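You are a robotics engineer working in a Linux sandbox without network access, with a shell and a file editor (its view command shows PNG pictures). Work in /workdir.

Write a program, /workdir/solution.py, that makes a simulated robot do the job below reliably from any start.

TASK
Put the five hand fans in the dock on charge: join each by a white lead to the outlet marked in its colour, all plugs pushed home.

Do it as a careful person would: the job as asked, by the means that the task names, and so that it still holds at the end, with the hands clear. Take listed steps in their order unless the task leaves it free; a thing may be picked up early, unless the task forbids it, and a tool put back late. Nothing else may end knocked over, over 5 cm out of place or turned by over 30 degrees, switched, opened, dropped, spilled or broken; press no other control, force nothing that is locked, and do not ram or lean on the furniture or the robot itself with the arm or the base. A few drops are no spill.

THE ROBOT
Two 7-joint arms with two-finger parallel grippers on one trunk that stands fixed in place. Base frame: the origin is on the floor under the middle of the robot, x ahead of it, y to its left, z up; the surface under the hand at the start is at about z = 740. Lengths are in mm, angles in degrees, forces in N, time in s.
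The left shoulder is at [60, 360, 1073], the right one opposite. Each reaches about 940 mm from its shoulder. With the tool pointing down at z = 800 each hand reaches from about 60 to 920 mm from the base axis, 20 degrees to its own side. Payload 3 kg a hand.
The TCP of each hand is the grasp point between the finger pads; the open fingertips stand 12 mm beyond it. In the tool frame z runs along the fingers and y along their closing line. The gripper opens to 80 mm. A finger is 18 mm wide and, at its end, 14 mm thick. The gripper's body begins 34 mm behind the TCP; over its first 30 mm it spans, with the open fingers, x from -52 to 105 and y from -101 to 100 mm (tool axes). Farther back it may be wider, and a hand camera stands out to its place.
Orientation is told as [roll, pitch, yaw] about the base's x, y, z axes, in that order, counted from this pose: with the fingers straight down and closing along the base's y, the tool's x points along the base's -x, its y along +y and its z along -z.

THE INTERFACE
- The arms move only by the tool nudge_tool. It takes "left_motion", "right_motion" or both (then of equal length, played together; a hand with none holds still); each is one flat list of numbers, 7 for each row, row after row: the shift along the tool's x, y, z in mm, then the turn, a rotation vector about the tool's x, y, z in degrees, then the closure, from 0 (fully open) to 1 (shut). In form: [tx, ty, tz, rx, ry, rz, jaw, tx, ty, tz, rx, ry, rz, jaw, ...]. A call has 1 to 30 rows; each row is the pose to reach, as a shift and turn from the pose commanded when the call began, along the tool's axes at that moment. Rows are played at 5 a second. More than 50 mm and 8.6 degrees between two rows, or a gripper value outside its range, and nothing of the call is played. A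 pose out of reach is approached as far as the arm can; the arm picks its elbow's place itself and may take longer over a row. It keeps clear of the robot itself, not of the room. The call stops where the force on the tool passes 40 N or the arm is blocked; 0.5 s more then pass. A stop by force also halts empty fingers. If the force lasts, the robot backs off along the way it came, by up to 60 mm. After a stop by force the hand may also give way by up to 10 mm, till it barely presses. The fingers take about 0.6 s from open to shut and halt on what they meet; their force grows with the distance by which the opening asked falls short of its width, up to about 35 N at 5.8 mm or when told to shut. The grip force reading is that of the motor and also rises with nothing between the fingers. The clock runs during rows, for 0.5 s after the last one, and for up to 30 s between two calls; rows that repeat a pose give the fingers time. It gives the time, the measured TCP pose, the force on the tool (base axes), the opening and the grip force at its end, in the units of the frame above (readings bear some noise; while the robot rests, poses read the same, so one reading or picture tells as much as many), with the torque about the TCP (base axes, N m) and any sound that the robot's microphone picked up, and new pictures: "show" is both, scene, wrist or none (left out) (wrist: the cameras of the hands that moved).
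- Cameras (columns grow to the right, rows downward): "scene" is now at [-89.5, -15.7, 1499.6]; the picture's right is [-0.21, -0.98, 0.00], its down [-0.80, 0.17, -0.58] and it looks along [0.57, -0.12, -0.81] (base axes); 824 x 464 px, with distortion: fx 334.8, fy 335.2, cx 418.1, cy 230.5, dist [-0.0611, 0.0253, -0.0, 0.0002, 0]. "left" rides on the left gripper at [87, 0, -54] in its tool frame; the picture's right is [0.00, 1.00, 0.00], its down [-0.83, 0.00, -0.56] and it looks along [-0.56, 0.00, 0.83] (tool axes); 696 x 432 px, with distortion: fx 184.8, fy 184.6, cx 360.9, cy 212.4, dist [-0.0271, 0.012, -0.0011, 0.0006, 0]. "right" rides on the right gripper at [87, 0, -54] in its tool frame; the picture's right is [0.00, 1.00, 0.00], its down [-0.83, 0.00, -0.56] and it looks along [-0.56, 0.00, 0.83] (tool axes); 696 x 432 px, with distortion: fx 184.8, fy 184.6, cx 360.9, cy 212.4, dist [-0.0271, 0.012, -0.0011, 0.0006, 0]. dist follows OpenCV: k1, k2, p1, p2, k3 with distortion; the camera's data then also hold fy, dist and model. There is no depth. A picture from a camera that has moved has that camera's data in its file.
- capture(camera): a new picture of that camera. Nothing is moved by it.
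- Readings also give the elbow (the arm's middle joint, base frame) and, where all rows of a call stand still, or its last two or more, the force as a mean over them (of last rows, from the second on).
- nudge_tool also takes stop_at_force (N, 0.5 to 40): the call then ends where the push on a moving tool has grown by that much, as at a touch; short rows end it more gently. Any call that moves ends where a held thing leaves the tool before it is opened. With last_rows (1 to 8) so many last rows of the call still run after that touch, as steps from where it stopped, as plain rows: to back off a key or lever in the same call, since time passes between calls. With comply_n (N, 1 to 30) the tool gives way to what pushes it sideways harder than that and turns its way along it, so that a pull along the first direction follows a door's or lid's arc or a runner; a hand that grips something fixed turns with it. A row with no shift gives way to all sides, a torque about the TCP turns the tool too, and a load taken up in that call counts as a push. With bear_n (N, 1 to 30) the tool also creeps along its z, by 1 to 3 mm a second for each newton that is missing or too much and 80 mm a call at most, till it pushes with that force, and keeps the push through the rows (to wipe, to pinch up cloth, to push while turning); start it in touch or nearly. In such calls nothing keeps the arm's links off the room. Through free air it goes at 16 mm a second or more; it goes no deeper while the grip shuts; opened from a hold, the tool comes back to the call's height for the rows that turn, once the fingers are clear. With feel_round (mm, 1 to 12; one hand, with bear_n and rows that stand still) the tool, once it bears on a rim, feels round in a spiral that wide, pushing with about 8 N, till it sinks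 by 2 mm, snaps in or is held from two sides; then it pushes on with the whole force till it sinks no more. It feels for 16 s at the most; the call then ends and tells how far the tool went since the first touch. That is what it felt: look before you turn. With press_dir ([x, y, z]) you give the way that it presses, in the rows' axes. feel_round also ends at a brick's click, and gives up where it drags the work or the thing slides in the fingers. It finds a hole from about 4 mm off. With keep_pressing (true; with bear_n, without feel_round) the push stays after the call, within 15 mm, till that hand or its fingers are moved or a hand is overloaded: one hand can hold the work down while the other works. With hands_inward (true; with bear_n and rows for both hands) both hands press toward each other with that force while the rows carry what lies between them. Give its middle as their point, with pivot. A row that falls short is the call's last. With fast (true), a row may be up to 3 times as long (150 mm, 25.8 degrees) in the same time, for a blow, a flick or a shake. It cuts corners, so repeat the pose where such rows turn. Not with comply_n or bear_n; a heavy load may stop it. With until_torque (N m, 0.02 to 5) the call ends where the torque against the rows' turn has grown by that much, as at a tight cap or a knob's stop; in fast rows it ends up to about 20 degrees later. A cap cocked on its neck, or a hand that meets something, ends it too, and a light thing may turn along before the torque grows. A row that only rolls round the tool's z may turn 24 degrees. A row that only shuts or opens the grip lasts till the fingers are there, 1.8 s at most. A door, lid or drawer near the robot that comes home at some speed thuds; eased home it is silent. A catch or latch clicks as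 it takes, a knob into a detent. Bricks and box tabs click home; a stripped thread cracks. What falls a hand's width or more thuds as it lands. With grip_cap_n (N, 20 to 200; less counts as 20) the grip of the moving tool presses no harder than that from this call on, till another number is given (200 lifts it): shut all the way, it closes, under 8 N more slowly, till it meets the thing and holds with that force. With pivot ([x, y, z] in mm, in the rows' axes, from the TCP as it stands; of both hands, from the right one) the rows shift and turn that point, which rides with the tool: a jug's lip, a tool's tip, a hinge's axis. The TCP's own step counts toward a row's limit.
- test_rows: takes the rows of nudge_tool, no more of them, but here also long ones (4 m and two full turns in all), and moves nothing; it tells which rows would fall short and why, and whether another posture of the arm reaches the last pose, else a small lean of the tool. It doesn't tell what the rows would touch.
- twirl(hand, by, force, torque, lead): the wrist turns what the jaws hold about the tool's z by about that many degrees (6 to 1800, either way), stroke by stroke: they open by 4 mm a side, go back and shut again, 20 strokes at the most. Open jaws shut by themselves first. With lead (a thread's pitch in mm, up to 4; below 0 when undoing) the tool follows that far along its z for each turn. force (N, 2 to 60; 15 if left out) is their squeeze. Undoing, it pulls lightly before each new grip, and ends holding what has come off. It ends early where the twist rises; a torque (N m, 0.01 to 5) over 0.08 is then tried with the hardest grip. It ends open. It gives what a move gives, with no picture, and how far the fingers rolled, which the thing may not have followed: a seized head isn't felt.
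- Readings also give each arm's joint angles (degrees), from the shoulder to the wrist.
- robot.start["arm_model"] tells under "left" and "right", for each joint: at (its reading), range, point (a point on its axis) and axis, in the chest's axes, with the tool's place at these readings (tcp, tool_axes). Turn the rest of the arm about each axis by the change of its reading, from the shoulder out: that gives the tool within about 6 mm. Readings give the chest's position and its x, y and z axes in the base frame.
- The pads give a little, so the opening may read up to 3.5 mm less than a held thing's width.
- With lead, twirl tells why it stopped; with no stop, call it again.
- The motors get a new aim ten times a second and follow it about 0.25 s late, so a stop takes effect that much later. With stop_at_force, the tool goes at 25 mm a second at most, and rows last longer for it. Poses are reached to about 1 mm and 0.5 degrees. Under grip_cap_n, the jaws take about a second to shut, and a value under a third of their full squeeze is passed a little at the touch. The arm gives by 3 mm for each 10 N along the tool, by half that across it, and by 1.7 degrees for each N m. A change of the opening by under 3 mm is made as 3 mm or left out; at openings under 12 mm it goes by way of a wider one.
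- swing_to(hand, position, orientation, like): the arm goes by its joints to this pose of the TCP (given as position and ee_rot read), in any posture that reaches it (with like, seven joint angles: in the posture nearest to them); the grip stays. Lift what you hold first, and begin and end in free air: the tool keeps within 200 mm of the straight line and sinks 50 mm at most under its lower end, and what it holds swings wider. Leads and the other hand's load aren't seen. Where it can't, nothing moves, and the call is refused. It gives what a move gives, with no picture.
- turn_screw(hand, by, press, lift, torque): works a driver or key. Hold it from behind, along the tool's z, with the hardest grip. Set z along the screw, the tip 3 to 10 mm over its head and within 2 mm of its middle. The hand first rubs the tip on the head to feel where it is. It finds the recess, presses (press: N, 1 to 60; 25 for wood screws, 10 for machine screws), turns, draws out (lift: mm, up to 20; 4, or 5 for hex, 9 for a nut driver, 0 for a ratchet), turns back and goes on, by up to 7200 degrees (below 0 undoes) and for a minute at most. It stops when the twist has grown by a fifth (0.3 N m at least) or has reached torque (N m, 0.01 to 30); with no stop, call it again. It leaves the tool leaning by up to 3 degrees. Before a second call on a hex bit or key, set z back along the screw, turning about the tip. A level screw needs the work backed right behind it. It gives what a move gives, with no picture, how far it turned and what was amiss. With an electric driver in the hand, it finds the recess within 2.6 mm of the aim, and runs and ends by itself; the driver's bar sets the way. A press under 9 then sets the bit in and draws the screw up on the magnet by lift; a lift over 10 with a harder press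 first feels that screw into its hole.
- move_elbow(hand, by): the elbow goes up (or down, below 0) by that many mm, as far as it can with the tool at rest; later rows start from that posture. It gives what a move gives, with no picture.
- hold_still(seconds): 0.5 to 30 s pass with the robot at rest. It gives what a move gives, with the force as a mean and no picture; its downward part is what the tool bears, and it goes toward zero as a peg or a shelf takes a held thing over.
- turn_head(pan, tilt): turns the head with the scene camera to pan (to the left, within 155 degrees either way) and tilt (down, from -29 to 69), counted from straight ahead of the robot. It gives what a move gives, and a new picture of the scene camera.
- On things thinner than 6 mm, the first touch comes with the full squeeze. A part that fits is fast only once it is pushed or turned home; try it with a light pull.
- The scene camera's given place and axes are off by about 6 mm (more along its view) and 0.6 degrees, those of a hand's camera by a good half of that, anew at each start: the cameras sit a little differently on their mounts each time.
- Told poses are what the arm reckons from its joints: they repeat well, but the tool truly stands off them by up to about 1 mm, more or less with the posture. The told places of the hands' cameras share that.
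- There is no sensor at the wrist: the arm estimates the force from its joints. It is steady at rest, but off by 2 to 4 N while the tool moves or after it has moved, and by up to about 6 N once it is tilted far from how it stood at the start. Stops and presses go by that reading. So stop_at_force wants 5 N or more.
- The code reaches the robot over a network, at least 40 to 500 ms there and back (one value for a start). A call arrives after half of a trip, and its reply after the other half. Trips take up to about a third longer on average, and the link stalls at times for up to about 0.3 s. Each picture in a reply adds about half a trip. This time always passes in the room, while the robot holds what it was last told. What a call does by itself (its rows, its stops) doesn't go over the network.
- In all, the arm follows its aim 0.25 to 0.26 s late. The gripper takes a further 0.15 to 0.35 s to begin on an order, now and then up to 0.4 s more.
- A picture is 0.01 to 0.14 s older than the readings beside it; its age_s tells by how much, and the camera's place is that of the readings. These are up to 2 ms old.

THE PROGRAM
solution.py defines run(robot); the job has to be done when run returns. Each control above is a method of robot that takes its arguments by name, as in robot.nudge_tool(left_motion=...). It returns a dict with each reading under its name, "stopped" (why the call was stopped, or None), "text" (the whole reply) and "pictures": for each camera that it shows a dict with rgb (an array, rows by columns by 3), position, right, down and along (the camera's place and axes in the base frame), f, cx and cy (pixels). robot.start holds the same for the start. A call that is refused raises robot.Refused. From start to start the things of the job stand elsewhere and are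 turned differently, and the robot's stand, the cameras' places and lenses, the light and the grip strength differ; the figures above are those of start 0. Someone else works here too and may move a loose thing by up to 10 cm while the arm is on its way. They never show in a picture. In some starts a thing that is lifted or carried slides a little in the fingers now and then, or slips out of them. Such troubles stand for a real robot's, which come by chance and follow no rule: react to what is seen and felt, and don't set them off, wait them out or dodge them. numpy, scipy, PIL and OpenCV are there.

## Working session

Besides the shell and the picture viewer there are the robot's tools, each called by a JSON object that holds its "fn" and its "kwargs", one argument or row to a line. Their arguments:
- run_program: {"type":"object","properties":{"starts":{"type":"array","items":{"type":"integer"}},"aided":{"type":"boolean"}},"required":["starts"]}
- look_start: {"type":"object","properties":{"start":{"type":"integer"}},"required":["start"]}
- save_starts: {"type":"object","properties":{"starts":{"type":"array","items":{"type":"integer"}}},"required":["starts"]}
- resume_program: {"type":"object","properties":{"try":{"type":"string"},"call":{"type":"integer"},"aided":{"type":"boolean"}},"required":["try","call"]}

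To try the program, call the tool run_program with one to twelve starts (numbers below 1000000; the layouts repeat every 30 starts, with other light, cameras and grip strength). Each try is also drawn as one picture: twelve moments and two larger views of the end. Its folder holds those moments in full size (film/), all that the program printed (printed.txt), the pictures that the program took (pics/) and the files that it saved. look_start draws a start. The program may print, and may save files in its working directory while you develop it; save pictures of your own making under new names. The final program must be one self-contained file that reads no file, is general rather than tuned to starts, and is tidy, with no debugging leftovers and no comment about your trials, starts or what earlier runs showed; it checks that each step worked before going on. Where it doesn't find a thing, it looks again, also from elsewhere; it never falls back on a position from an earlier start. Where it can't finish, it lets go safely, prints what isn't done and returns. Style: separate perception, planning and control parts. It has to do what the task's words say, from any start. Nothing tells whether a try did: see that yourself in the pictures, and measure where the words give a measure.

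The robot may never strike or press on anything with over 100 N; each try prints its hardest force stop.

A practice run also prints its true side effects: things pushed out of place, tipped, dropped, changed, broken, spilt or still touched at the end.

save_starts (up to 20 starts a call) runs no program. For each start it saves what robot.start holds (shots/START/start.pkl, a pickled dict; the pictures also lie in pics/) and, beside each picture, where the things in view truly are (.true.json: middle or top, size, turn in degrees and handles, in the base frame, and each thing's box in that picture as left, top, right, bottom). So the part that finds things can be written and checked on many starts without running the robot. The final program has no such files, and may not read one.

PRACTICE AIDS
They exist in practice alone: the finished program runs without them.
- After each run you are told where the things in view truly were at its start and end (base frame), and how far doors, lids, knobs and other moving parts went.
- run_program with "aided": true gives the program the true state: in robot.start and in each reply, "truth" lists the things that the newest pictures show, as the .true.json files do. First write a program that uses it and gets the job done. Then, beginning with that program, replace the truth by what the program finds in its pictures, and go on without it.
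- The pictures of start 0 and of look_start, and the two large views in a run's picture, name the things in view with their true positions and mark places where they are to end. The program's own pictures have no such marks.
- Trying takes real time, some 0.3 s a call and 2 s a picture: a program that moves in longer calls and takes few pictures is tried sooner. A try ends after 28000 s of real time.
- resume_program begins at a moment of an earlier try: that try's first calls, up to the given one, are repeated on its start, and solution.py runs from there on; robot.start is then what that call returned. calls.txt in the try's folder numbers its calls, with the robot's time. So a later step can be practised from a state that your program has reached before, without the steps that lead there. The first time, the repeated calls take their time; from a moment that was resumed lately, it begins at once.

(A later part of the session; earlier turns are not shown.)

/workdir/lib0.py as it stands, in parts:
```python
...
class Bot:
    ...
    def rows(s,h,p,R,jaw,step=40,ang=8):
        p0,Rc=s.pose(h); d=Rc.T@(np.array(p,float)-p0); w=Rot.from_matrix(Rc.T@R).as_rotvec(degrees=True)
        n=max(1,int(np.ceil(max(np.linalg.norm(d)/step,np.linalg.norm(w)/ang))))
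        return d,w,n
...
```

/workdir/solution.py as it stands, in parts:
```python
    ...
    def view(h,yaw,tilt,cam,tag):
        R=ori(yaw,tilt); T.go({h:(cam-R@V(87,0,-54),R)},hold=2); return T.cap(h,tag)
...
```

```bash
cd /workdir; cat > src/a_base.py <<'E'
"""Put five hand fans on charge: join each to the outlet of its colour with a white lead.

Parts: shapes of things, perception, planning, control, and the job itself.
Lengths are in mm, angles in degrees, forces in N; points are in the base frame.
"""
import itertools
import re
from dataclasses import dataclass, field

import cv2
import numpy as np
from scipy import ndimage, sparse
from scipy.optimize import least_squares, linear_sum_assignment
from scipy.sparse.csgraph import dijkstra
from scipy.spatial.transform import Rotation


# ============================================================================
# Geometry and the shapes of things
# ============================================================================

UP = np.array([0.0, 0.0, 1.0])
SIDE = {"left": 1, "right": -1}
TOOL_DOWN = np.diag([-1.0, 1.0, -1.0])
CAMERA_IN_TOOL = np.array([87.0, 0.0, -54.0])
CAMERA_DOWN_TILT = -34.0     # tool tilt at which the wrist camera looks straight down
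FULL_OPENING = 80.0

# The dock's frame: origin on top of the hub at its middle outlet, x toward the fans, y along the rows.
ROW = np.arange(2, -3, -1)
OUTLET_PITCH, FAN_PITCH = 45.0, 110.0
HUB_HEIGHT, PLATE_HEIGHT = 34.0, 8.0
LABEL_X, LABEL_SIZE = -17.0, (13.0, 33.0)
RIM_SIZE = (6.2, 13.6)
SOCKET_X, SOCKET_Z, SOCKET_SIZE = 117.3, 7.0, (3.3, 9.0)
CORD_LENGTH, CORD_RADIUS = 350.0, 2.0


@dataclass(frozen=True)
class PlugShape:
    """Length, width and thickness of the metal tip and of the body; length and width of the cord's sleeve."""
    name: str
    tip: tuple
    body: tuple
    sleeve: tuple

    @property
    def length(self):
        return self.tip[0] + self.body[0] + self.sleeve[0]


LARGE = PlugShape("large", (9.0, 12.0, 4.5), (28.0, 17.0, 9.0), (9.0, 7.0))
SMALL = PlugShape("small", (7.0, 8.3, 2.5), (24.0, 13.0, 7.5), (9.0, 6.0))


def vec(*values):
    return np.array(values, float)


def unit(v):
    return np.asarray(v, float) / np.linalg.norm(v)


def turn(*rotvec):
    return Rotation.from_rotvec(rotvec, degrees=True).as_matrix()


def rotvec_of(matrix):
    return Rotation.from_matrix(matrix).as_rotvec(degrees=True)


def wrap(angle):
    return (angle + 180.0) % 360.0 - 180.0


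def heading(v):
    return np.degrees(np.arctan2(v[1], v[0]))


def direction(angle):
    return vec(np.cos(np.radians(angle)), np.sin(np.radians(angle)), 0.0)


def box_corners(low, high):
    return np.array(list(itertools.product(*zip(low, high))), float)


def tool_axes(yaw=0.0, tilt=0.0):
    """Fingers down, then swung forward by tilt (the camera's side goes low), then turned by yaw."""
    return turn(0, 0, yaw) @ turn(0, -tilt, 0) @ TOOL_DOWN


@dataclass
class Pose:
    p: np.ndarray
    R: np.ndarray

    def apply(self, points):
        return self.p + np.asarray(points, float) @ self.R.T

    def local(self, points):
        return (np.asarray(points, float) - self.p) @ self.R

    def __matmul__(self, other):
        return Pose(self.apply(other.p), self.R @ other.R)

    def inverse(self):
        return Pose(-self.p @ self.R, self.R.T)

    def shifted(self, shift):
        return Pose(self.p + shift, self.R)

    def nudged(self, change):
        """Shifted by change[:3] along, and turned by change[3:] about, its own axes."""
        return Pose(self.apply(change[:3]), self.R @ turn(*change[3:]))


def finger_hulls(opening):
    """Convex pieces of both fingers, in tool axes."""
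    sections = [(12, 9, 0, 14), (-4, 9, 0, 15), (-16, 11, 4, 27), (-34, 13, 6, 34)]
    hulls = []
    for side in (1, -1):
        rings = [[(sx * x, side * (opening / 2 + y), z) for sx in (1, -1) for y in (inner, outer)]
                 for z, x, inner, outer in sections]
        hulls += [np.array(a + b, float) for a, b in zip(rings, rings[1:])]
    return hulls
E
cat > src/b_view.py <<'E'


# ============================================================================
# Perception: pictures
# ============================================================================

class View:
    """A picture with its camera's pose (axes right, down, along) and the state of the hand that took it."""

    def __init__(self, picture, mount=np.zeros(6), tool=None, opening=None):
        self.rgb = picture["rgb"].astype(np.float32)
        u, _, vt = np.linalg.svd(np.column_stack([picture["right"], picture["down"], picture["along"]]))
        self.told = Pose(np.array(picture["position"], float), u @ vt)
        self.camera = self.told.nudged(mount)
        self.focal = vec(picture["f"], picture.get("fy", picture["f"]))
        self.centre = vec(picture["cx"], picture["cy"])
        self.dist = np.array(picture.get("dist", np.zeros(5)), float)
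        self.tool, self.opening = tool, opening
        self.clear = np.ones(self.rgb.shape[:2], np.float32)
        self.clear[[0, 1, -2, -1]] = self.clear[:, [0, 1, -2, -1]] = 0
        if tool is not None:
            self._mask_hand()

    def _mask_hand(self):
        hidden = np.zeros(self.clear.shape, np.uint8)
        for hull in finger_hulls(self.opening):
            cv2.fillConvexPoly(hidden, cv2.convexHull(self.project(self.tool.apply(hull)).astype(np.int32)), 1)
        rim = self.project(self.tool.apply([(27, y, -33) for y in np.linspace(-102, 102, 15)]))
        hidden[int(rim[:, 1].min()):] = 1
        self.clear[cv2.dilate(hidden, np.ones((9, 9), np.uint8)) > 0] = 0

    def project(self, points, camera=None):
        local = (camera or self.camera).local(points)
        depth = np.maximum(local[..., 2], 1e-3)
        x, y = np.clip(local[..., 0] / depth, -3, 3), np.clip(local[..., 1] / depth, -3, 3)
        k1, k2, p1, p2, k3 = self.dist
        r2 = x * x + y * y
        k = 1 + r2 * (k1 + r2 * (k2 + r2 * k3))
        return self.centre + self.focal * np.stack([x * k + 2 * p1 * x * y + p2 * (r2 + 2 * x * x),
                                                    y * k + 2 * p2 * x * y + p1 * (r2 + 2 * y * y)], -1)

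    def sample(self, points, image=None, smooth=cv2.INTER_LINEAR):
        """The picture's (or another image's) values where these points appear."""
        pixels = self.project(points).astype(np.float32)
        grid = pixels if pixels.ndim == 3 else pixels.reshape(1, -1, 2)
        values = cv2.remap(self.rgb if image is None else image, grid, None, smooth)
        return values if pixels.ndim == 3 else values[0]

    def sees(self, points):
        return self.sample(points, self.clear) > 0.99


def plane_grid(frame, xs, ys, z=0.0):
    """Points of a frame's plane z, as an image with x along the rows and y along the columns."""
    x, y = np.meshgrid(xs, ys, indexing="ij")
    return frame.apply(np.stack([x, y, np.full(x.shape, z)], -1))


def peak(score):
    """Place of a map's maximum, to a fraction of a cell, or None if it lies on the border."""
    i, j = np.unravel_index(np.argmax(score), score.shape)
    if not (0 < i < score.shape[0] - 1 and 0 < j < score.shape[1] - 1):
        return None
    shift = lambda a, b, c: 0.5 * (a - c) / min(a - 2 * b + c, -1e-9)
    return vec(i + shift(*score[i - 1:i + 2, j]), j + shift(*score[i, j - 1:j + 2]))
E
cat > src/c_dock.py <<'E'


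# ============================================================================
# Perception: the dock
# ============================================================================

@dataclass
class Dock:
    frame: Pose
    outlets: np.ndarray = None      # the holes' mouths, in the order of ROW
    sockets: np.ndarray = None
    outlet_of_fan: list = None

    @property
    def table(self):
        return self.frame.p[2] - HUB_HEIGHT

    @property
    def yaw(self):
        return heading(self.frame.R[:, 0])


def row_points(x, pitch, z=0.0):
    return np.array([(x, k * pitch, z) for k in ROW])


def locate_dock(view, table):
    """The dock's rough frame from afar and a score: a dark hub with five labels, five fans on a light plate."""
    step, margin = 3.0, 100
    xs, ys = np.arange(0, 1150, step), np.arange(-750, 750, step)
    base = Pose(vec(0, 0, table + HUB_HEIGHT), np.eye(3))
    shades = np.log(view.rgb + 20)
    layers = {z: view.sample(plane_grid(base, xs, ys, z), shades) for z in (0.0, SOCKET_Z, PLATE_HEIGHT - HUB_HEIGHT)}
    best = (-np.inf, None)
    for yaw in range(-45, 46, 3):
        def look(x, ys_, z=0.0):
            cells = np.rint(np.array([(x, y, 0) for y in ys_]) @ turn(0, 0, yaw).T / step).astype(int) + margin
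            return np.array([layers[z][i:i + len(xs) - 2 * margin, j:j + len(ys) - 2 * margin] for i, j, _ in cells])
        between = ROW[1:] + 0.5
        plate = look(85, between * FAN_PITCH, PLATE_HEIGHT - HUB_HEIGHT)
        handles = look(100, ROW * FAN_PITCH, SOCKET_Z)
        light = plate.min(axis=(0, 3))
        hub = look(3, between * OUTLET_PITCH).mean(axis=(0, 3))
        labels = np.sort(look(LABEL_X, ROW * OUTLET_PITCH).mean(3), axis=0)[:2].mean(0)
        gaps = look(LABEL_X, between * OUTLET_PITCH).mean(axis=(0, 3))
        colourful = np.ptp(handles - plate.mean(0), axis=3).mean(0)
        score = np.minimum(light - hub, 1.0) + 2 * (labels - gaps) + 3 * colourful
        i, j = np.unravel_index(np.argmax(score), score.shape)
        if score[i, j] > best[0]:
            best = (score[i, j], Pose(vec(xs[i + margin], ys[j + margin], base.p[2]), turn(0, 0, yaw)))
    return best[1], best[0]
E
cat > build.py <<'E'
import glob,sys,re
final='final' in sys.argv
src=''.join(open(f).read() for f in sorted(glob.glob('/workdir/src/*.py')))
if final: src=''.join(l for l in src.splitlines(True) if '#DBG' not in l)
open('/workdir/solution.py' if 'out' in sys.argv or final else '/workdir/sol_dev.py','w').write(src)
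E
cat > t_dock.py <<'E'
import os; os.system('python3 build.py')
from sol_dev import *
import pickle,json,time
for s in range(30):
    st=pickle.load(open(f'shots/{s}/start.pkl','rb')); tr=json.load(open(f'shots/{s}/pics/000_scene.true.json')) if os.path.exists(f'shots/{s}/pics/000_scene.true.json') else None
    tr=tr if isinstance(tr,list) else tr.get('things',tr)
    f=[x for x in tr if 'fan' in x['name']][0]; k={'yellow':220,'blue':110,'green':0,'purple':-110,'orange':-220}[f['name'].split()[0]]
    C=vec(f['centre'][0]-127,f['centre'][1]-k,774)
    t=time.time(); F,sc=locate_dock(View(st['pictures']['scene']),740); print(s,C,(F.p-C).round(),round(heading(F.R[:,0])),round(sc,2),round(time.time()-t,1))
E
ls shots/0 shots/0/pics; python3 t_dock.py
```

```text
shots/0:
pics
start.pkl

shots/0/pics:
000_left.json
000_left.png
000_left.true.json
000_right.json
000_right.png
000_right.true.json
000_scene.json
000_scene.png
000_scene.true.json
0 [520. -60. 774.] [ 8. -3.  0.] 0 3.81 1.5
1 [520. -10. 774.] [-1. -2.  0.] 0 4.03 1.5
2 [570.  40. 774.] [12.  2.  0.] 0 3.63 1.5
3 [620.  40. 774.] [1. 8. 0.] 3 3.65 1.4
4 [620. -10. 774.] [ 7. -2.  0.] 3 3.46 1.5
5 [470. -60. 774.] [-8. -3.  0.] 0 3.85 1.4
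6 [470.  40. 774.] [10. -1.  0.] 0 4.09 1.4
7 [520. -60. 774.] [11.  3.  0.] 3 3.94 1.4
8 [420.  40. 774.] [-9. -4.  0.] 0 3.97 1.3
9 [520. -60. 774.] [ -4. -18.   0.] -3 3.62 1.4
10 [520. -60. 774.] [-4. -3.  0.] 0 3.78 1.4
11 [570.  40. 774.] [ 3. 11.  0.] 0 3.97 1.4
12 [570. -60. 774.] [-12.  -3.   0.] 0 3.15 1.5
13 [ 520. -110.  774.] [-13.   8.   0.] 0 3.72 1.5
14 [520. -10. 774.] [-1. -2.  0.] 0 3.92 1.4
15 [520.  90. 774.] [-4.  6.  0.] 3 3.63 1.4
16 [570.  40. 774.] [ 0. 11.  0.] 0 3.75 1.4
17 [420.  40. 774.] [-6. 11.  0.] 3 4.11 1.4
18 [520. -10. 774.] [14.  1.  0.] 0 3.84 1.4
19 [570. -10. 774.] [0. 4. 0.] 3 3.61 1.4
20 [520. -10. 774.] [-7.  1.  0.] 0 3.55 1.5
21 [520. -60. 774.] [-13.  -6.   0.] 0 3.49 1.5
22 [570. -60. 774.] [  0. -12.   0.] 3 3.3 1.5
23 [ 570. -110.  774.] [-9. -1.  0.] 3 3.75 1.4
24 [570.  40. 774.] [ 9. -4.  0.] -3 3.72 1.4
25 [570. -60. 774.] [21. -6.  0.] -3 3.1 1.4
26 [420.  40. 774.] [ 0. -7.  0.] 3 3.81 1.4
27 [620. -60. 774.] [10. -6.  0.] -3 3.54 1.4
28 [470.  40. 774.] [7. 8. 0.] -3 3.86 1.4
29 [570.  90. 774.] [6. 0. 0.] -3 3.65 1.4
```

```bash
cd /workdir; cat >> src/c_dock.py <<'E'


def locate_labels(view, rough):
    """The dock's frame from one close picture of the hub's row of labels, and their least colour contrast."""
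    xs, ys = np.arange(-70.0, 36.0), np.arange(-160.0, 161.0)
    best = (-np.inf, rough)
    for yaw in np.arange(-7.0, 7.5):
        frame = rough.nudged(vec(0, 0, 0, 0, 0, yaw))
        patch = view.sample(plane_grid(frame, xs, ys))
        inner = cv2.blur(patch, (33, 13))
        around = (cv2.blur(patch, (43, 21)) * 43 * 21 - inner * 33 * 13) / (43 * 21 - 33 * 13)
        contrast = np.linalg.norm(inner - around, axis=2)
        row = np.array([contrast[:, 110 + int(k * OUTLET_PITCH):211 + int(k * OUTLET_PITCH)] for k in ROW])
        score = row.mean(0) + row.min(0)
        i, j = np.unravel_index(np.argmax(score), score.shape)
        if score[i, j] > best[0]:
            best = (score[i, j], frame.nudged(vec(xs[i] - LABEL_X, ys[110 + j], 0, 0, 0, 0)))
    return best[1], best[0] / 2


def match_outline(view, frame, centre, size, kind, reach):
    """Where a level rectangle near centre appears: (pixel, contrast), or None.

    kind is "patch" (a colour of its own), "slot" (darker than around) or "rim" (a light line)."""
    step, width = 0.25, 0.7
    half = [np.arange(-n, n + 1) * step for n in np.ceil((vec(*size) / 2 + 3 * width) / step)]
    x, y = np.meshgrid(np.abs(half[0]) - size[0] / 2, np.abs(half[1]) - size[1] / 2, indexing="ij")
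    d = np.maximum(x, y) / width
    kernel = ((1 - d * d) if kind == "rim" else d) * np.exp(-d * d / 2)
    kernel = np.where(kernel > 0, kernel / kernel[kernel > 0].sum(), -kernel / kernel[kernel < 0].sum())
    n = int(reach / step)
    spans = [np.arange(-(len(h) // 2) - n, len(h) // 2 + n + 1) * step for h in half]
    grid = plane_grid(frame, centre[0] + spans[0], centre[1] + spans[1], centre[2])
    if not view.sees(grid[::4, ::4]).all():
        return None
    response = cv2.filter2D(view.sample(grid, smooth=cv2.INTER_CUBIC), -1, kernel.astype(np.float32))
    response = response[len(half[0]) // 2:, len(half[1]) // 2:][:2 * n + 1, :2 * n + 1]
    score = np.linalg.norm(response, axis=2) if kind == "patch" else response.mean(2)
    cell = peak(score)
    if cell is None or score.max() < 10:
        return None
    return view.project(frame.apply(centre + np.append((cell - n) * step, 0))), float(score.max())
E
cat > dev.py <<'E'
import os; os.system('python3 /workdir/build.py')
from sol_dev import *
import pickle,json,time,glob,sys
np.set_printoptions(precision=2,suppress=True,linewidth=160)
def tool_of(st,h): return Pose(vec(*st[h+'_position']),Rotation.from_euler('xyz',st[h+'_ee_rot'],degrees=True).as_matrix()@TOOL_DOWN)
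def mkview(e,mount=np.zeros(6)):
    tag,h,r,st=e
    if h=='scene': return View(r['pictures'][h])
    return View(r['pictures'][h],mount,tool_of(st,h),st[h+'_grip_width'])
def load16(s): return pickle.load(open(f'runs/016_start{s}/log.pkl','rb'))
def trueC(tr):
    f=[x for x in tr if 'fan' in x['name']][0]; k={'yellow':220,'blue':110,'green':0,'purple':-110,'orange':-220}[f['name'].split()[0]]
    return vec(f['centre'][0]-127,f['centre'][1]-k,774)
S16=[2,3,5,7,9,12,14,16]
def save(name,im): cv2.imwrite(name,np.clip(im,0,255).astype(np.uint8)[...,::-1] if im.ndim==3 else np.clip(im,0,255).astype(np.uint8))
E
cat > t_geo.py <<'E'
from dev import *
for s in S16:
    L=load16(s); C=trueC(L[0][2]['truth']); F0,_=locate_dock(mkview(L[0]),740)
    cal=[e for e in L if e[0]=='cal']; F,sc=locate_labels(mkview(cal[0]),F0); print('start',s,F.p-C,round(heading(F.R[:,0])),round(sc))
    F=Pose(C,np.eye(3))
    feats=[(p,LABEL_SIZE,'patch') for p in row_points(LABEL_X,45)]+[(p,RIM_SIZE,'rim') for p in row_points(0,45)]+[(p,SOCKET_SIZE,'slot') for p in row_points(SOCKET_X,110,SOCKET_Z)]
    V=[mkview(e) for e in cal]; hs=[int(e[1]=='right') for e in cal]
    P=np.array([f[0] for f in feats]); m=np.zeros((2,6))
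    for it,reach in enumerate((9,2.5,2)):
        obs=[]
        for i,v in enumerate(V):
            v.camera=v.told.nudged(m[hs[i]])
            for k,f in enumerate(feats):
                if it==0 and k>=5: continue
                if v.camera.p[2]-774<0.4*np.linalg.norm(v.camera.p-F.apply(P[k])): continue
                r=match_outline(v,F,P[k],f[1],f[2],reach if k<10 else reach+2)
                if r: obs.append((i,k,r[0],r[1]))
        P0=np.array([f[0] for f in feats])
        def res(x):
            mm=x[:12].reshape(2,6); Q=x[12:57].reshape(15,3); dv=x[57:].reshape(-1,3)
            px=[v.project(F.apply(Q),v.told.nudged(mm[hs[i]]).shifted(dv[i])) for i,v in enumerate(V)]
            return np.concatenate([np.concatenate([px[i][k]-p for i,k,p,c in obs])/0.15,(mm/[3,3,3,.35,.35,.35]).ravel(),(Q-P0).ravel()/10,dv.ravel()/0.3])
        o=least_squares(res,np.concatenate([m.ravel(),P.ravel(),np.zeros(3*len(V))]),loss='soft_l1'); m=o.x[:12].reshape(2,6); P=o.x[12:57].reshape(15,3)
        if it==0: P[5:]+=(P[:5]-P0[:5]).mean(0)
    e=np.linalg.norm(o.fun[:2*len(obs)].reshape(-1,2),axis=1)*.15; kk=np.array([x[1] for x in obs])//5
    print(' m',m.ravel(),'res',[(int((kk==j).sum()),np.median(e[kk==j]).round(2),e[kk==j].max().round(2)) for j in range(3)],'dv',np.abs(o.x[57:]).max().round(2))
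    D=P-row_points(0,45).tolist()*3 if 0 else P-np.vstack([row_points(0,45),row_points(0,45),row_points(0,110)])
    print(' lab',D[:5].mean(0),D[:5].std(0),'rim',D[5:10].mean(0),D[5:10].std(0),'sock',D[10:].mean(0),D[10:].std(0))
E
python3 t_geo.py 2>&1 | sed 's/np.float64//g'
```

```text
start 2 [-6.  0.  0.] 0 144
 m [ 1.1   0.12  6.48 -0.32  0.05  0.15  1.56  0.82 -1.43 -0.01  0.21  0.03] res [(30, (0.08), (0.2)), (19, (0.08), (4.9)), (28, (0.1), (0.31))] dv 3.18
 lab [-21.44   0.06   1.02] [0.05 0.06 0.1 ] rim [-2.86  0.43  2.46] [2.91 0.66 2.75] sock [116.33   0.29   7.78] [0.33 0.63 0.33]
start 3 [-4.  2.  0.] 0 129
 m [ -3.35   0.56 -12.15  -0.03  -0.06   0.16   0.21  -1.07  -2.7   -0.25  -0.13  -0.  ] res [(40, (0.11), (0.28)), (42, (0.11), (0.58)), (32, (0.14), (0.37))] dv 1.1
 lab [-20.92  -0.25  -0.09] [0.08 0.38 0.04] rim [-6.15 -0.25  0.11] [0.08 0.31 0.12] sock [116.45  -0.48   5.87] [0.28 0.52 0.24]
start 5 [-4.  4.  0.] 0 116
 m [-2.02 -2.51 13.17 -0.26 -0.16  0.21 -2.91 -1.62 -2.18 -0.17  0.15  0.26] res [(35, (0.09), (0.35)), (28, (0.1), (0.25)), (26, (0.08), (0.34))] dv 0.78
 lab [-21.21  -0.15   0.06] [0.19 0.02 0.05] rim [-6.11 -0.33  0.08] [0.35 0.35 0.51] sock [116.85  -0.6    6.2 ] [0.39 0.08 0.09]
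start 7 [-7.  2.  0.] 0 172
 m [-1.39  3.49  1.19 -0.04  0.11  0.03 -1.28  1.51  1.87 -0.38  0.    0.36] res [(36, (0.11), (0.27)), (28, (0.12), (0.42)), (29, (0.1), (0.31))] dv 0.87
 lab [-20.76   0.33  -0.54] [0.11 0.16 0.07] rim [-5.87  0.34 -0.3 ] [0.09 0.23 0.03] sock [117.98  -0.08   5.61] [0.23 1.26 0.4 ]
start 9 [-5.  0.  0.] 0 141
 m [ 1.14 -0.62  6.63 -0.03  0.1   0.   -0.51 -4.67  2.55 -0.12  0.15  0.22] res [(37, (0.09), (0.29)), (15, (0.07), (3.43)), (26, (0.12), (0.87))] dv 1.13
 lab [-20.61  -0.18  -0.19] [0.28 0.27 0.06] rim [-4.94 -0.04  0.9 ] [1.25 1.06 2.94] sock [116.59   0.4    6.89] [1.69 2.16 1.22]
start 12 [-5.  3.  0.] 0 140
 m [-3.84 -0.28  6.06 -0.07  0.21 -0.27  1.26  0.82 -0.59  0.22 -0.07  0.26] res [(35, (0.1), (0.31)), (14, (0.06), (0.21)), (27, (0.07), (0.47))] dv 1.0
 lab [-21.46  -0.34  -0.  ] [0.16 0.23 0.11] rim [-5.27 -1.07 -1.09] [1.38 1.34 1.73] sock [117.39  -0.43   6.28] [0.51 1.   0.25]
start 14 [ 0. -4.  0.] 0 139
 m [ 3.16 -3.4   0.36  0.24 -0.03 -0.18  0.38 -2.39 -0.27 -0.14  0.    0.08] res [(40, (0.09), (0.27)), (16, (0.14), (0.48)), (26, (0.09), (0.27))] dv 0.59
 lab [-20.96   0.14   0.25] [0.03 0.21 0.12] rim [-5.64  0.42 -0.07] [0.84 0.59 1.01] sock [116.46   0.01   6.74] [0.16 0.72 0.21]
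start 16 [-4. -2.  0.] 0 145
 m [  2.05   0.54 -10.28  -0.2   -0.02   0.14   3.41  -0.06   4.5    0.15  -0.46   0.02] res [(39, (0.08), (0.25)), (25, (0.09), (0.18)), (32, (0.07), (0.38))] dv 0.53
 lab [-20.82   0.68   0.45] [0.03 0.06 0.09] rim [-5.96  0.68  0.72] [0.01 0.07 0.08] sock [117.38   0.87   6.45] [0.04 0.37 0.38]
```

```bash
cd /workdir; sed -i 's/LABEL_X, LABEL_SIZE = -17.0/LABEL_X, LABEL_SIZE = -21.0/; s/117.3, 7.0, (3.3/117.0, 6.5, (3.3/' src/a_base.py; sed -i 's/\[3,3,3,.35,.35,.35\]/[2.5,2.5,7,.25,.25,.25]/; s/(9,2.5,2)/(12,2.5,2)/' t_geo.py; python3 t_geo.py 2>&1 | sed 's/np.float64//g'
cat > d2.py <<'E'
from dev import *
L=load16(3); C=trueC(L[0][2]['truth']); F=Pose(C,np.eye(3)); cal=[e for e in L if e[0]=='cal']
m=vec(0.21,-1.07,-2.7,-0.25,-0.13,0); ims=[]
for e in cal[5:9]:
    v=mkview(e,m)
    a=v.sample(plane_grid(F,np.arange(-32,32,.2),np.arange(-25,25,.2)),smooth=cv2.INTER_CUBIC)
    b=v.sample(plane_grid(F,np.arange(-32,32,.2)+117,np.arange(-25,25,.2),6.5),smooth=cv2.INTER_CUBIC)
    ims.append(np.vstack([a,b]))
v=mkview(cal[5],m); im=v.rgb*(0.5+0.5*v.clear[...,None]); v=mkview(L[27],m); im2=v.rgb*(0.5+0.5*v.clear[...,None])
a=np.hstack(ims); b=np.hstack([im,im2]); a=np.pad(a,((0,0),(0,b.shape[1]-a.shape[1]),(0,0)))
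save('v/m.png',np.vstack([a,b]))
E
python3 d2.py
```

```text
start 2 [-2.  0.  0.] 0 144
 m [ 1.06  0.02  7.16 -0.28  0.06  0.16  1.55 -0.05 -1.1  -0.02  0.15  0.02] res [(35, (0.09), (0.27)), (50, (0.08), (0.24)), (27, (0.08), (0.29))] dv 1.5
 lab [-21.16  -0.04   0.16] [0.07 0.06 0.07] rim [-0.11 -0.05  0.5 ] [0.02 0.08 0.05] sock [116.94  -0.36   6.74] [0.14 0.31 0.29]
start 3 [0. 2. 0.] 0 129
 m [ -3.42   0.57 -12.13  -0.02  -0.05   0.17   0.16  -1.17  -2.73  -0.27  -0.12   0.02] res [(40, (0.1), (0.23)), (49, (0.09), (0.22)), (31, (0.13), (0.26))] dv 1.09
 lab [-20.97  -0.26  -0.04] [0.09 0.39 0.04] rim [-0.03 -0.3   0.19] [0.09 0.34 0.09] sock [116.45  -0.55   5.81] [0.26 0.49 0.32]
start 5 [0. 4. 0.] 0 116
 m [-3.05 -3.11 20.42 -0.19 -0.05  0.39 -3.06 -3.43  5.62 -0.44  0.32  0.44] res [(30, (0.08), (0.24)), (28, (0.11), (0.62)), (14, (0.07), (0.46))] dv 2.41
 lab [-21.4   -0.34  -1.75] [0.34 2.09 0.06] rim [-1.02  0.11 -1.09] [0.3  1.56 0.41] sock [122.99   7.69   2.31] [10.21 16.46  6.54]
start 7 [-3.  2.  0.] 0 172
 m [-1.45  3.41  1.11 -0.05  0.12  0.02 -1.3   1.42  1.8  -0.4   0.02  0.34] res [(36, (0.1), (0.32)), (50, (0.08), (0.23)), (28, (0.1), (0.26))] dv 0.91
 lab [-20.81   0.32  -0.55] [0.1  0.18 0.09] rim [ 0.26  0.3  -0.25] [0.09 0.25 0.05] sock [117.82   0.06   5.76] [0.21 1.02 0.23]
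start 9 [-1.  0.  0.] 0 141
 m [ 1.08 -0.37  6.46  0.01  0.18 -0.04 -0.6  -4.75  2.08 -0.19  0.14  0.15] res [(37, (0.13), (0.42)), (47, (0.11), (0.25)), (26, (0.12), (0.59))] dv 1.28
 lab [-20.44  -0.11   0.04] [0.21 0.26 0.08] rim [ 0.56 -0.17  0.32] [0.2  0.17 0.06] sock [117.02  -0.69   6.81] [0.51 0.53 0.17]
start 12 [-1.  3.  0.] 0 140
 m [-3.92 -0.22  6.05 -0.07  0.22 -0.28  1.23  0.75 -0.71  0.19 -0.07  0.25] res [(35, (0.12), (0.39)), (35, (0.11), (0.6)), (27, (0.06), (0.49))] dv 0.98
 lab [-21.39  -0.35   0.08] [0.15 0.21 0.11] rim [-0.23 -0.39  0.4 ] [0.13 0.3  0.06] sock [117.36  -0.72   6.39] [0.31 1.   0.09]
start 14 [ 4. -4.  0.] 0 139
 m [ 3.06 -3.39  0.33  0.24 -0.01 -0.17  0.45 -2.48 -0.26 -0.15 -0.02  0.08] res [(40, (0.1), (0.27)), (44, (0.09), (0.26)), (26, (0.11), (0.24))] dv 0.64
 lab [-20.95   0.13   0.22] [0.03 0.23 0.11] rim [0.05 0.11 0.47] [0.03 0.17 0.09] sock [116.49   0.14   6.67] [0.16 0.53 0.27]
start 16 [ 0. -2.  0.] 0 145
 m [  2.     0.57 -10.38  -0.18  -0.02   0.15   3.46  -0.17   4.42   0.13  -0.48   0.03] res [(39, (0.08), (0.31)), (44, (0.08), (0.27)), (32, (0.1), (0.41))] dv 0.53
 lab [-20.83   0.7    0.38] [0.03 0.07 0.09] rim [0.22 0.69 0.65] [0.03 0.1  0.12] sock [117.46   0.73   6.4 ] [0.07 0.53 0.5 ]
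```

View /workdir/v/m.png

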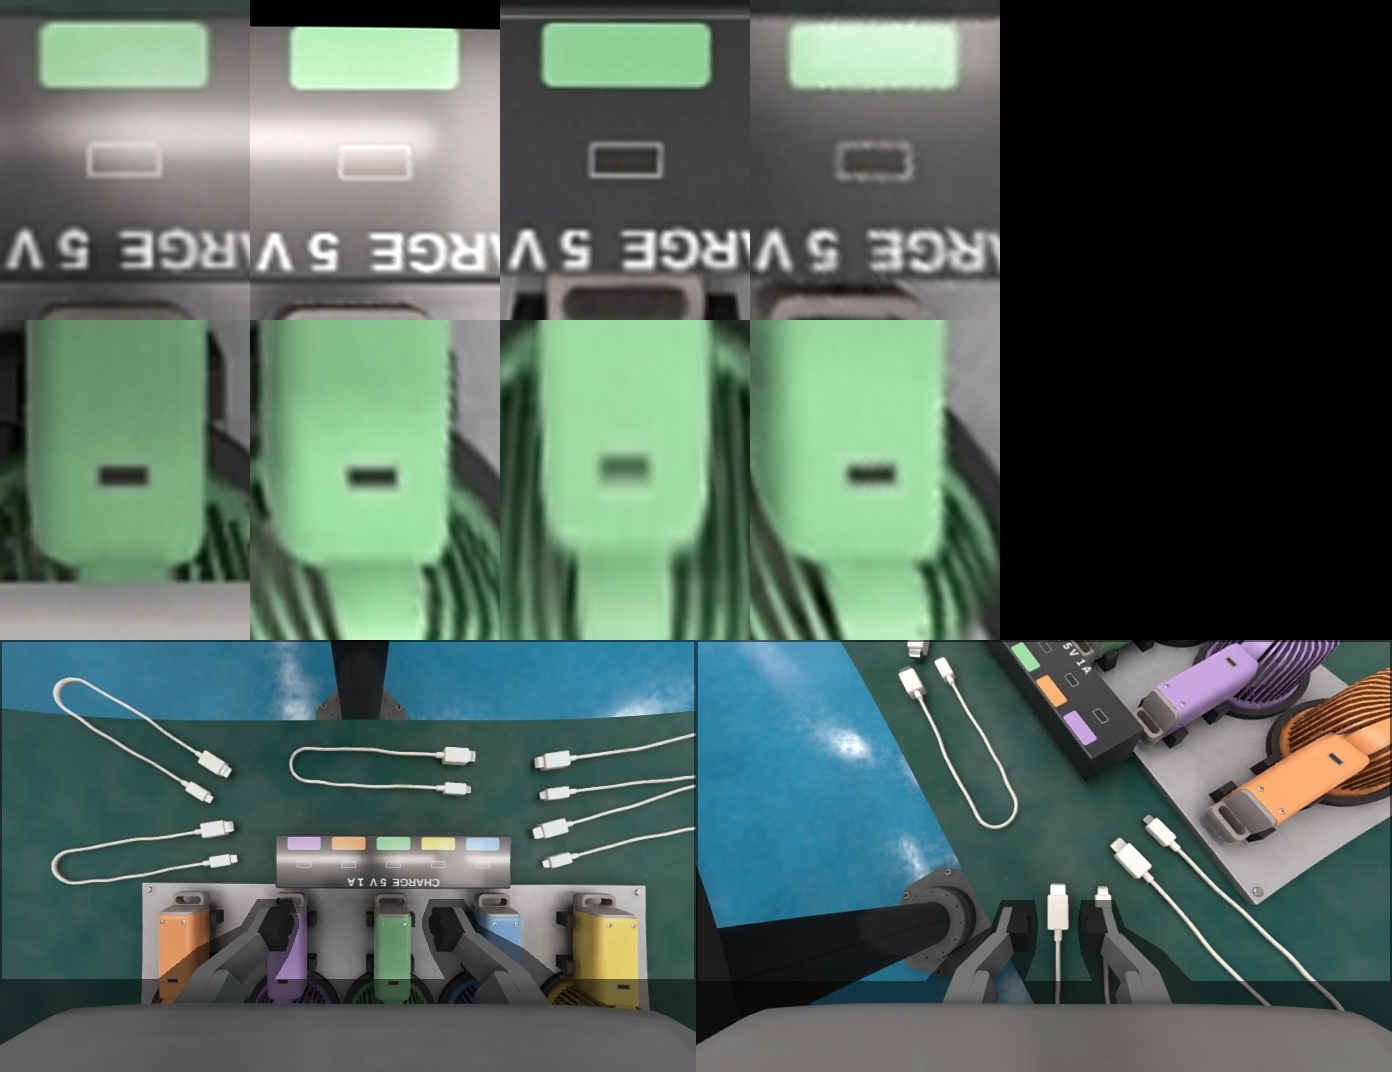

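```bash
cd /workdir; cat >> src/c_dock.py <<'E'


def calibrate(views, rough):
    """Fit the camera's mount and the dock together to several pictures of one wrist camera.

    Returns (mount, dock), or None where the pictures don't agree on one."""
    marks = [(LABEL_SIZE, "patch")] * 5 + [(RIM_SIZE, "rim")] * 5 + [(SOCKET_SIZE, "slot")] * 5
    nominal = np.vstack([row_points(LABEL_X, OUTLET_PITCH), row_points(0, OUTLET_PITCH, 0.3),
                         row_points(SOCKET_X, FAN_PITCH, SOCKET_Z)])
    spread = np.concatenate([[2.5, 2.5, 7, 0.25, 0.25, 0.25], [20, 20, 1.5, 3], [0.7, 1.5, 0.5] * 5,
                             [0.3] * 3 * len(views)])

    def unpack(x):
        points = nominal.copy()
        points[10:] += x[10:25].reshape(5, 3)
        cameras = [v.told.nudged(x[:6]).shifted(d) for v, d in zip(views, x[25:].reshape(-1, 3))]
        return rough.nudged(vec(*x[6:9], 0, 0, x[9])), points, cameras

    def misfit(x, found):
        frame, points, cameras = unpack(x)
        pixels = [v.project(frame.apply(points), camera) for v, camera in zip(views, cameras)]
        return np.concatenate([(pixels[i][k] - pixel) / 0.15 for i, k, pixel in found] + [x / spread])

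    x = np.zeros(len(spread))
    for n_views, n_marks, reach in ((1, 5, 12), (len(views), 5, 9), (len(views), 5, 5), (len(views), 15, 3),
                                    (len(views), 15, 2.5)):
        frame, points, cameras = unpack(x)
        found = []
        for i, view in enumerate(views[:n_views]):
            view.camera = cameras[i]
            for k in range(n_marks):
                steep = unit(view.camera.p - frame.apply(points[k]))[2] > 0.4
                match = steep and match_outline(view, frame, points[k], *marks[k], reach + 2 * (k >= 10))
                if match:
                    found.append((i, k, match[0]))
        if len(found) < 3:
            return None
        fit = least_squares(misfit, x, args=(found,), loss="soft_l1", x_scale=spread, max_nfev=40)
        x = fit.x
    errors = np.linalg.norm(fit.fun[:2 * len(found)].reshape(-1, 2), axis=1) * 0.15
    if (errors < 0.5).sum() < 7 * len(views):
        return None
    frame, points, cameras = unpack(x)
    for view, camera in zip(views, cameras):
        view.camera = camera
    return x[:6], Dock(frame, frame.apply(points[5:10]), frame.apply(points[10:]), match_colours(views, frame))


def match_colours(views, frame):
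    """For each fan, the outlet whose label has its hue."""
    def hues(centres, half_size):
        result = []
        for centre in centres:
            points = frame.apply(centre + box_corners(-half_size, half_size))
            colour = np.median(np.vstack([v.sample(points)[v.sees(points)] for v in views]), axis=0)
            result.append(unit(np.log(colour + 10) - np.log(colour + 10).mean()))
        return np.array(result)
    fans = hues(row_points(90, FAN_PITCH, SOCKET_Z), vec(10, 6, 0))
    labels = hues(row_points(LABEL_X, OUTLET_PITCH), vec(2, 8, 0))
    return list(linear_sum_assignment(-fans @ labels.T)[1])
E
python3 - <<'E'
s=open('/workdir/src/b_view.py').read()
s=s.replace('''        hidden[int(rim[:, 1].min()):] = 1
''','''        hidden[int(rim[:, 1].min()):] = 1
''').replace("[(27, y, -33) for y","[(24, y, -34) for y")
open('/workdir/src/b_view.py','w').write(s)
E
cat > t_cal.py <<'E'
from dev import *
out={}
for s in S16:
    L=load16(s); C=trueC(L[0][2]['truth']); F0,_=locate_dock(mkview(L[0]),740)
    for h in SIDE:
        V=[mkview(e) for e in L if e[0]=='cal' and e[1]==h]; t=time.time()
        F,sc=locate_labels(V[0],F0); r=calibrate(V,F)
        if r is None: print(s,h,'FAIL'); continue
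        m,D=r; out[s,h]=r
        print(s,h[0],m,D.frame.p-C,round(D.yaw,2),'sock',(D.sockets-C-row_points(117,110,6.5)).T.ravel().round(1),[int(i) for i in D.outlet_of_fan],round(time.time()-t,1))
pickle.dump(out,open('cal16.pkl','wb'))
E
python3 t_cal.py
```

```text
2 l [ 0.97 -0.02  6.85 -0.26  0.05  0.18] [-0.68  0.08  0.55] -0.05 sock [-0.5 -0.6 -0.6 -0.8 -0.9  0.1 -0.  -0.1 -0.2  0.1  0.6  0.6  0.5  0.5  0.5] [1, 0, 2, 4, 3] 1.1
2 r [ 1.05 -0.54  0.07 -0.02  0.09  0.08] [ 0.86 -0.56 -0.72] -0.11 sock [ 1.4  1.1  0.9  0.6  0.4 -0.4 -0.8 -0.8 -1.  -1.  -0.6 -0.6 -0.8 -0.8 -0.8] [1, 0, 2, 4, 3] 1.4
3 l [ -4.15   0.65 -13.1   -0.05  -0.04   0.13] [-0.58 -1.21 -0.29] -0.05 sock [-0.3 -0.4 -0.4 -0.5 -1.  -1.  -1.3 -1.4 -1.7 -0.7 -0.3 -0.6 -0.8 -0.8 -0.4] [1, 0, 2, 4, 3] 1.4
3 r [ 0.25 -0.86 -3.23 -0.26 -0.09 -0.07] [ 0.11  0.18 -0.48] -0.0 sock [-0.1  0.1  0.1 -0.2 -0.2 -0.1  0.1  0.1  0.1  0.2 -0.5 -0.7 -0.8 -0.6 -0.6] [1, 0, 2, 4, 3] 1.2
5 l [-1.99 -2.32 12.92 -0.31 -0.09  0.14] [ 0.28 -0.13  0.52] -0.07 sock [ 0.3  0.5  0.3  0.3 -0.1 -0.5 -0.2 -0.3 -0.5 -0.   0.4  0.2  0.2  0.1  0.4] [1, 0, 2, 4, 3] 1.4
5 r [-3.07 -2.08 -2.11 -0.16  0.2   0.2 ] [-0.7  -0.49 -0.26] -0.07 sock [-0.7 -0.7 -0.8 -1.1 -1.  -1.  -0.9 -0.8 -0.8 -0.8 -0.4 -0.5 -0.5 -0.5 -0.4] [1, 0, 2, 4, 3] 1.3
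7 l [-1.05  3.73  1.06 -0.06  0.15 -0.03] [0.73 0.75 0.33] -0.02 sock [ 0.8  0.8  0.7  1.   0.6  1.2  0.8  0.7  0.3  0.9  0.4  0.3  0.3 -0.1  0.4] [1, 0, 2, 4, 3] 1.3
7 r [-1.37  0.95  2.32 -0.39  0.06  0.29] [-0.09 -0.14 -0.69] -0.02 sock [ 0.2  0.1 -0.  -0.3 -0.1 -0.  -0.  -0.2 -0.2 -0.6 -0.5 -0.8 -0.8 -0.7 -1. ] [1, 0, 2, 4, 3] 1.3
9 l [ 0.47 -0.62  6.19  0.03  0.07  0.1 ] [-0.4  -0.9  -0.56] -0.37 sock [ 1.1  0.9 -0.1 -0.9 -1.8 -1.3 -1.5 -1.9 -2.2 -2.1 -0.5 -0.9 -0.8 -0.6 -0.5] [1, 0, 2, 4, 3] 1.4
9 r [-0.84 -4.4   1.85 -0.17  0.24  0.06] [0.86 0.08 0.01] -0.04 sock [ 1.   0.8  0.5  0.5  0.5  0.4 -0.1 -0.2 -0.  -0.2  0.1  0.2  0.2  0.1 -0.1] [1, 0, 2, 4, 3] 1.4
12 l [-3.71 -0.62  6.18 -0.06  0.17 -0.18] [-0.78  0.12  0.45] -0.23 sock [-0.  -0.2 -0.7 -1.1 -1.6 -0.1 -0.2 -0.4 -0.6 -0.2  0.4  0.3  0.2  0.1  0.4] [1, 0, 2, 4, 3] 1.4
12 r [ 0.62  0.43  0.29  0.17 -0.1   0.27] [ 0.5  -1.11 -0.09] -0.13 sock [ 1.   1.1  0.5  0.1  0.  -1.6 -1.1 -1.5 -1.5 -1.9  0.  -0.4 -0.  -0.1 -0.1] [1, 0, 2, 4, 3] 1.2
14 l [ 3.11 -3.19  0.08  0.26 -0.04 -0.11] [ 0.11 -0.17  0.  ] -0.05 sock [ 0.2  0.2  0.1 -0.1 -0.3 -0.3 -0.3 -0.4 -0.6 -0.8 -0.  -0.2 -0.2 -0.2 -0. ] [1, 0, 2, 4, 3] 1.4
14 r [ 0.82 -2.52 -0.55 -0.17 -0.06  0.1 ] [-0.12  0.49 -0.06] -0.02 sock [-0.1 -0.1 -0.2 -0.3 -0.1  0.4  0.4  0.4  0.4  0.  -0.1 -0.2 -0.1 -0.1 -0.2] [1, 0, 2, 4, 3] 1.3
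16 l [  2.1    0.22 -10.5   -0.25   0.01   0.08] [-0.02  0.95  0.5 ] 0.07 sock [-0.2 -0.1  0.   0.1 -0.2  1.7  1.2  1.1  1.   2.   0.8  0.3  0.3  0.1  0.3] [1, 0, 2, 4, 3] 1.3
16 r [ 3.26 -0.35  4.76  0.11 -0.47 -0.06] [0.43 0.39 0.2 ] 0.08 sock [ 0.1  0.4  0.4  0.2  0.6  0.9  0.7  0.4  0.6  0.6  0.2  0.1 -0.   0.1 -0.5] [1, 0, 2, 4, 3] 1.5
```

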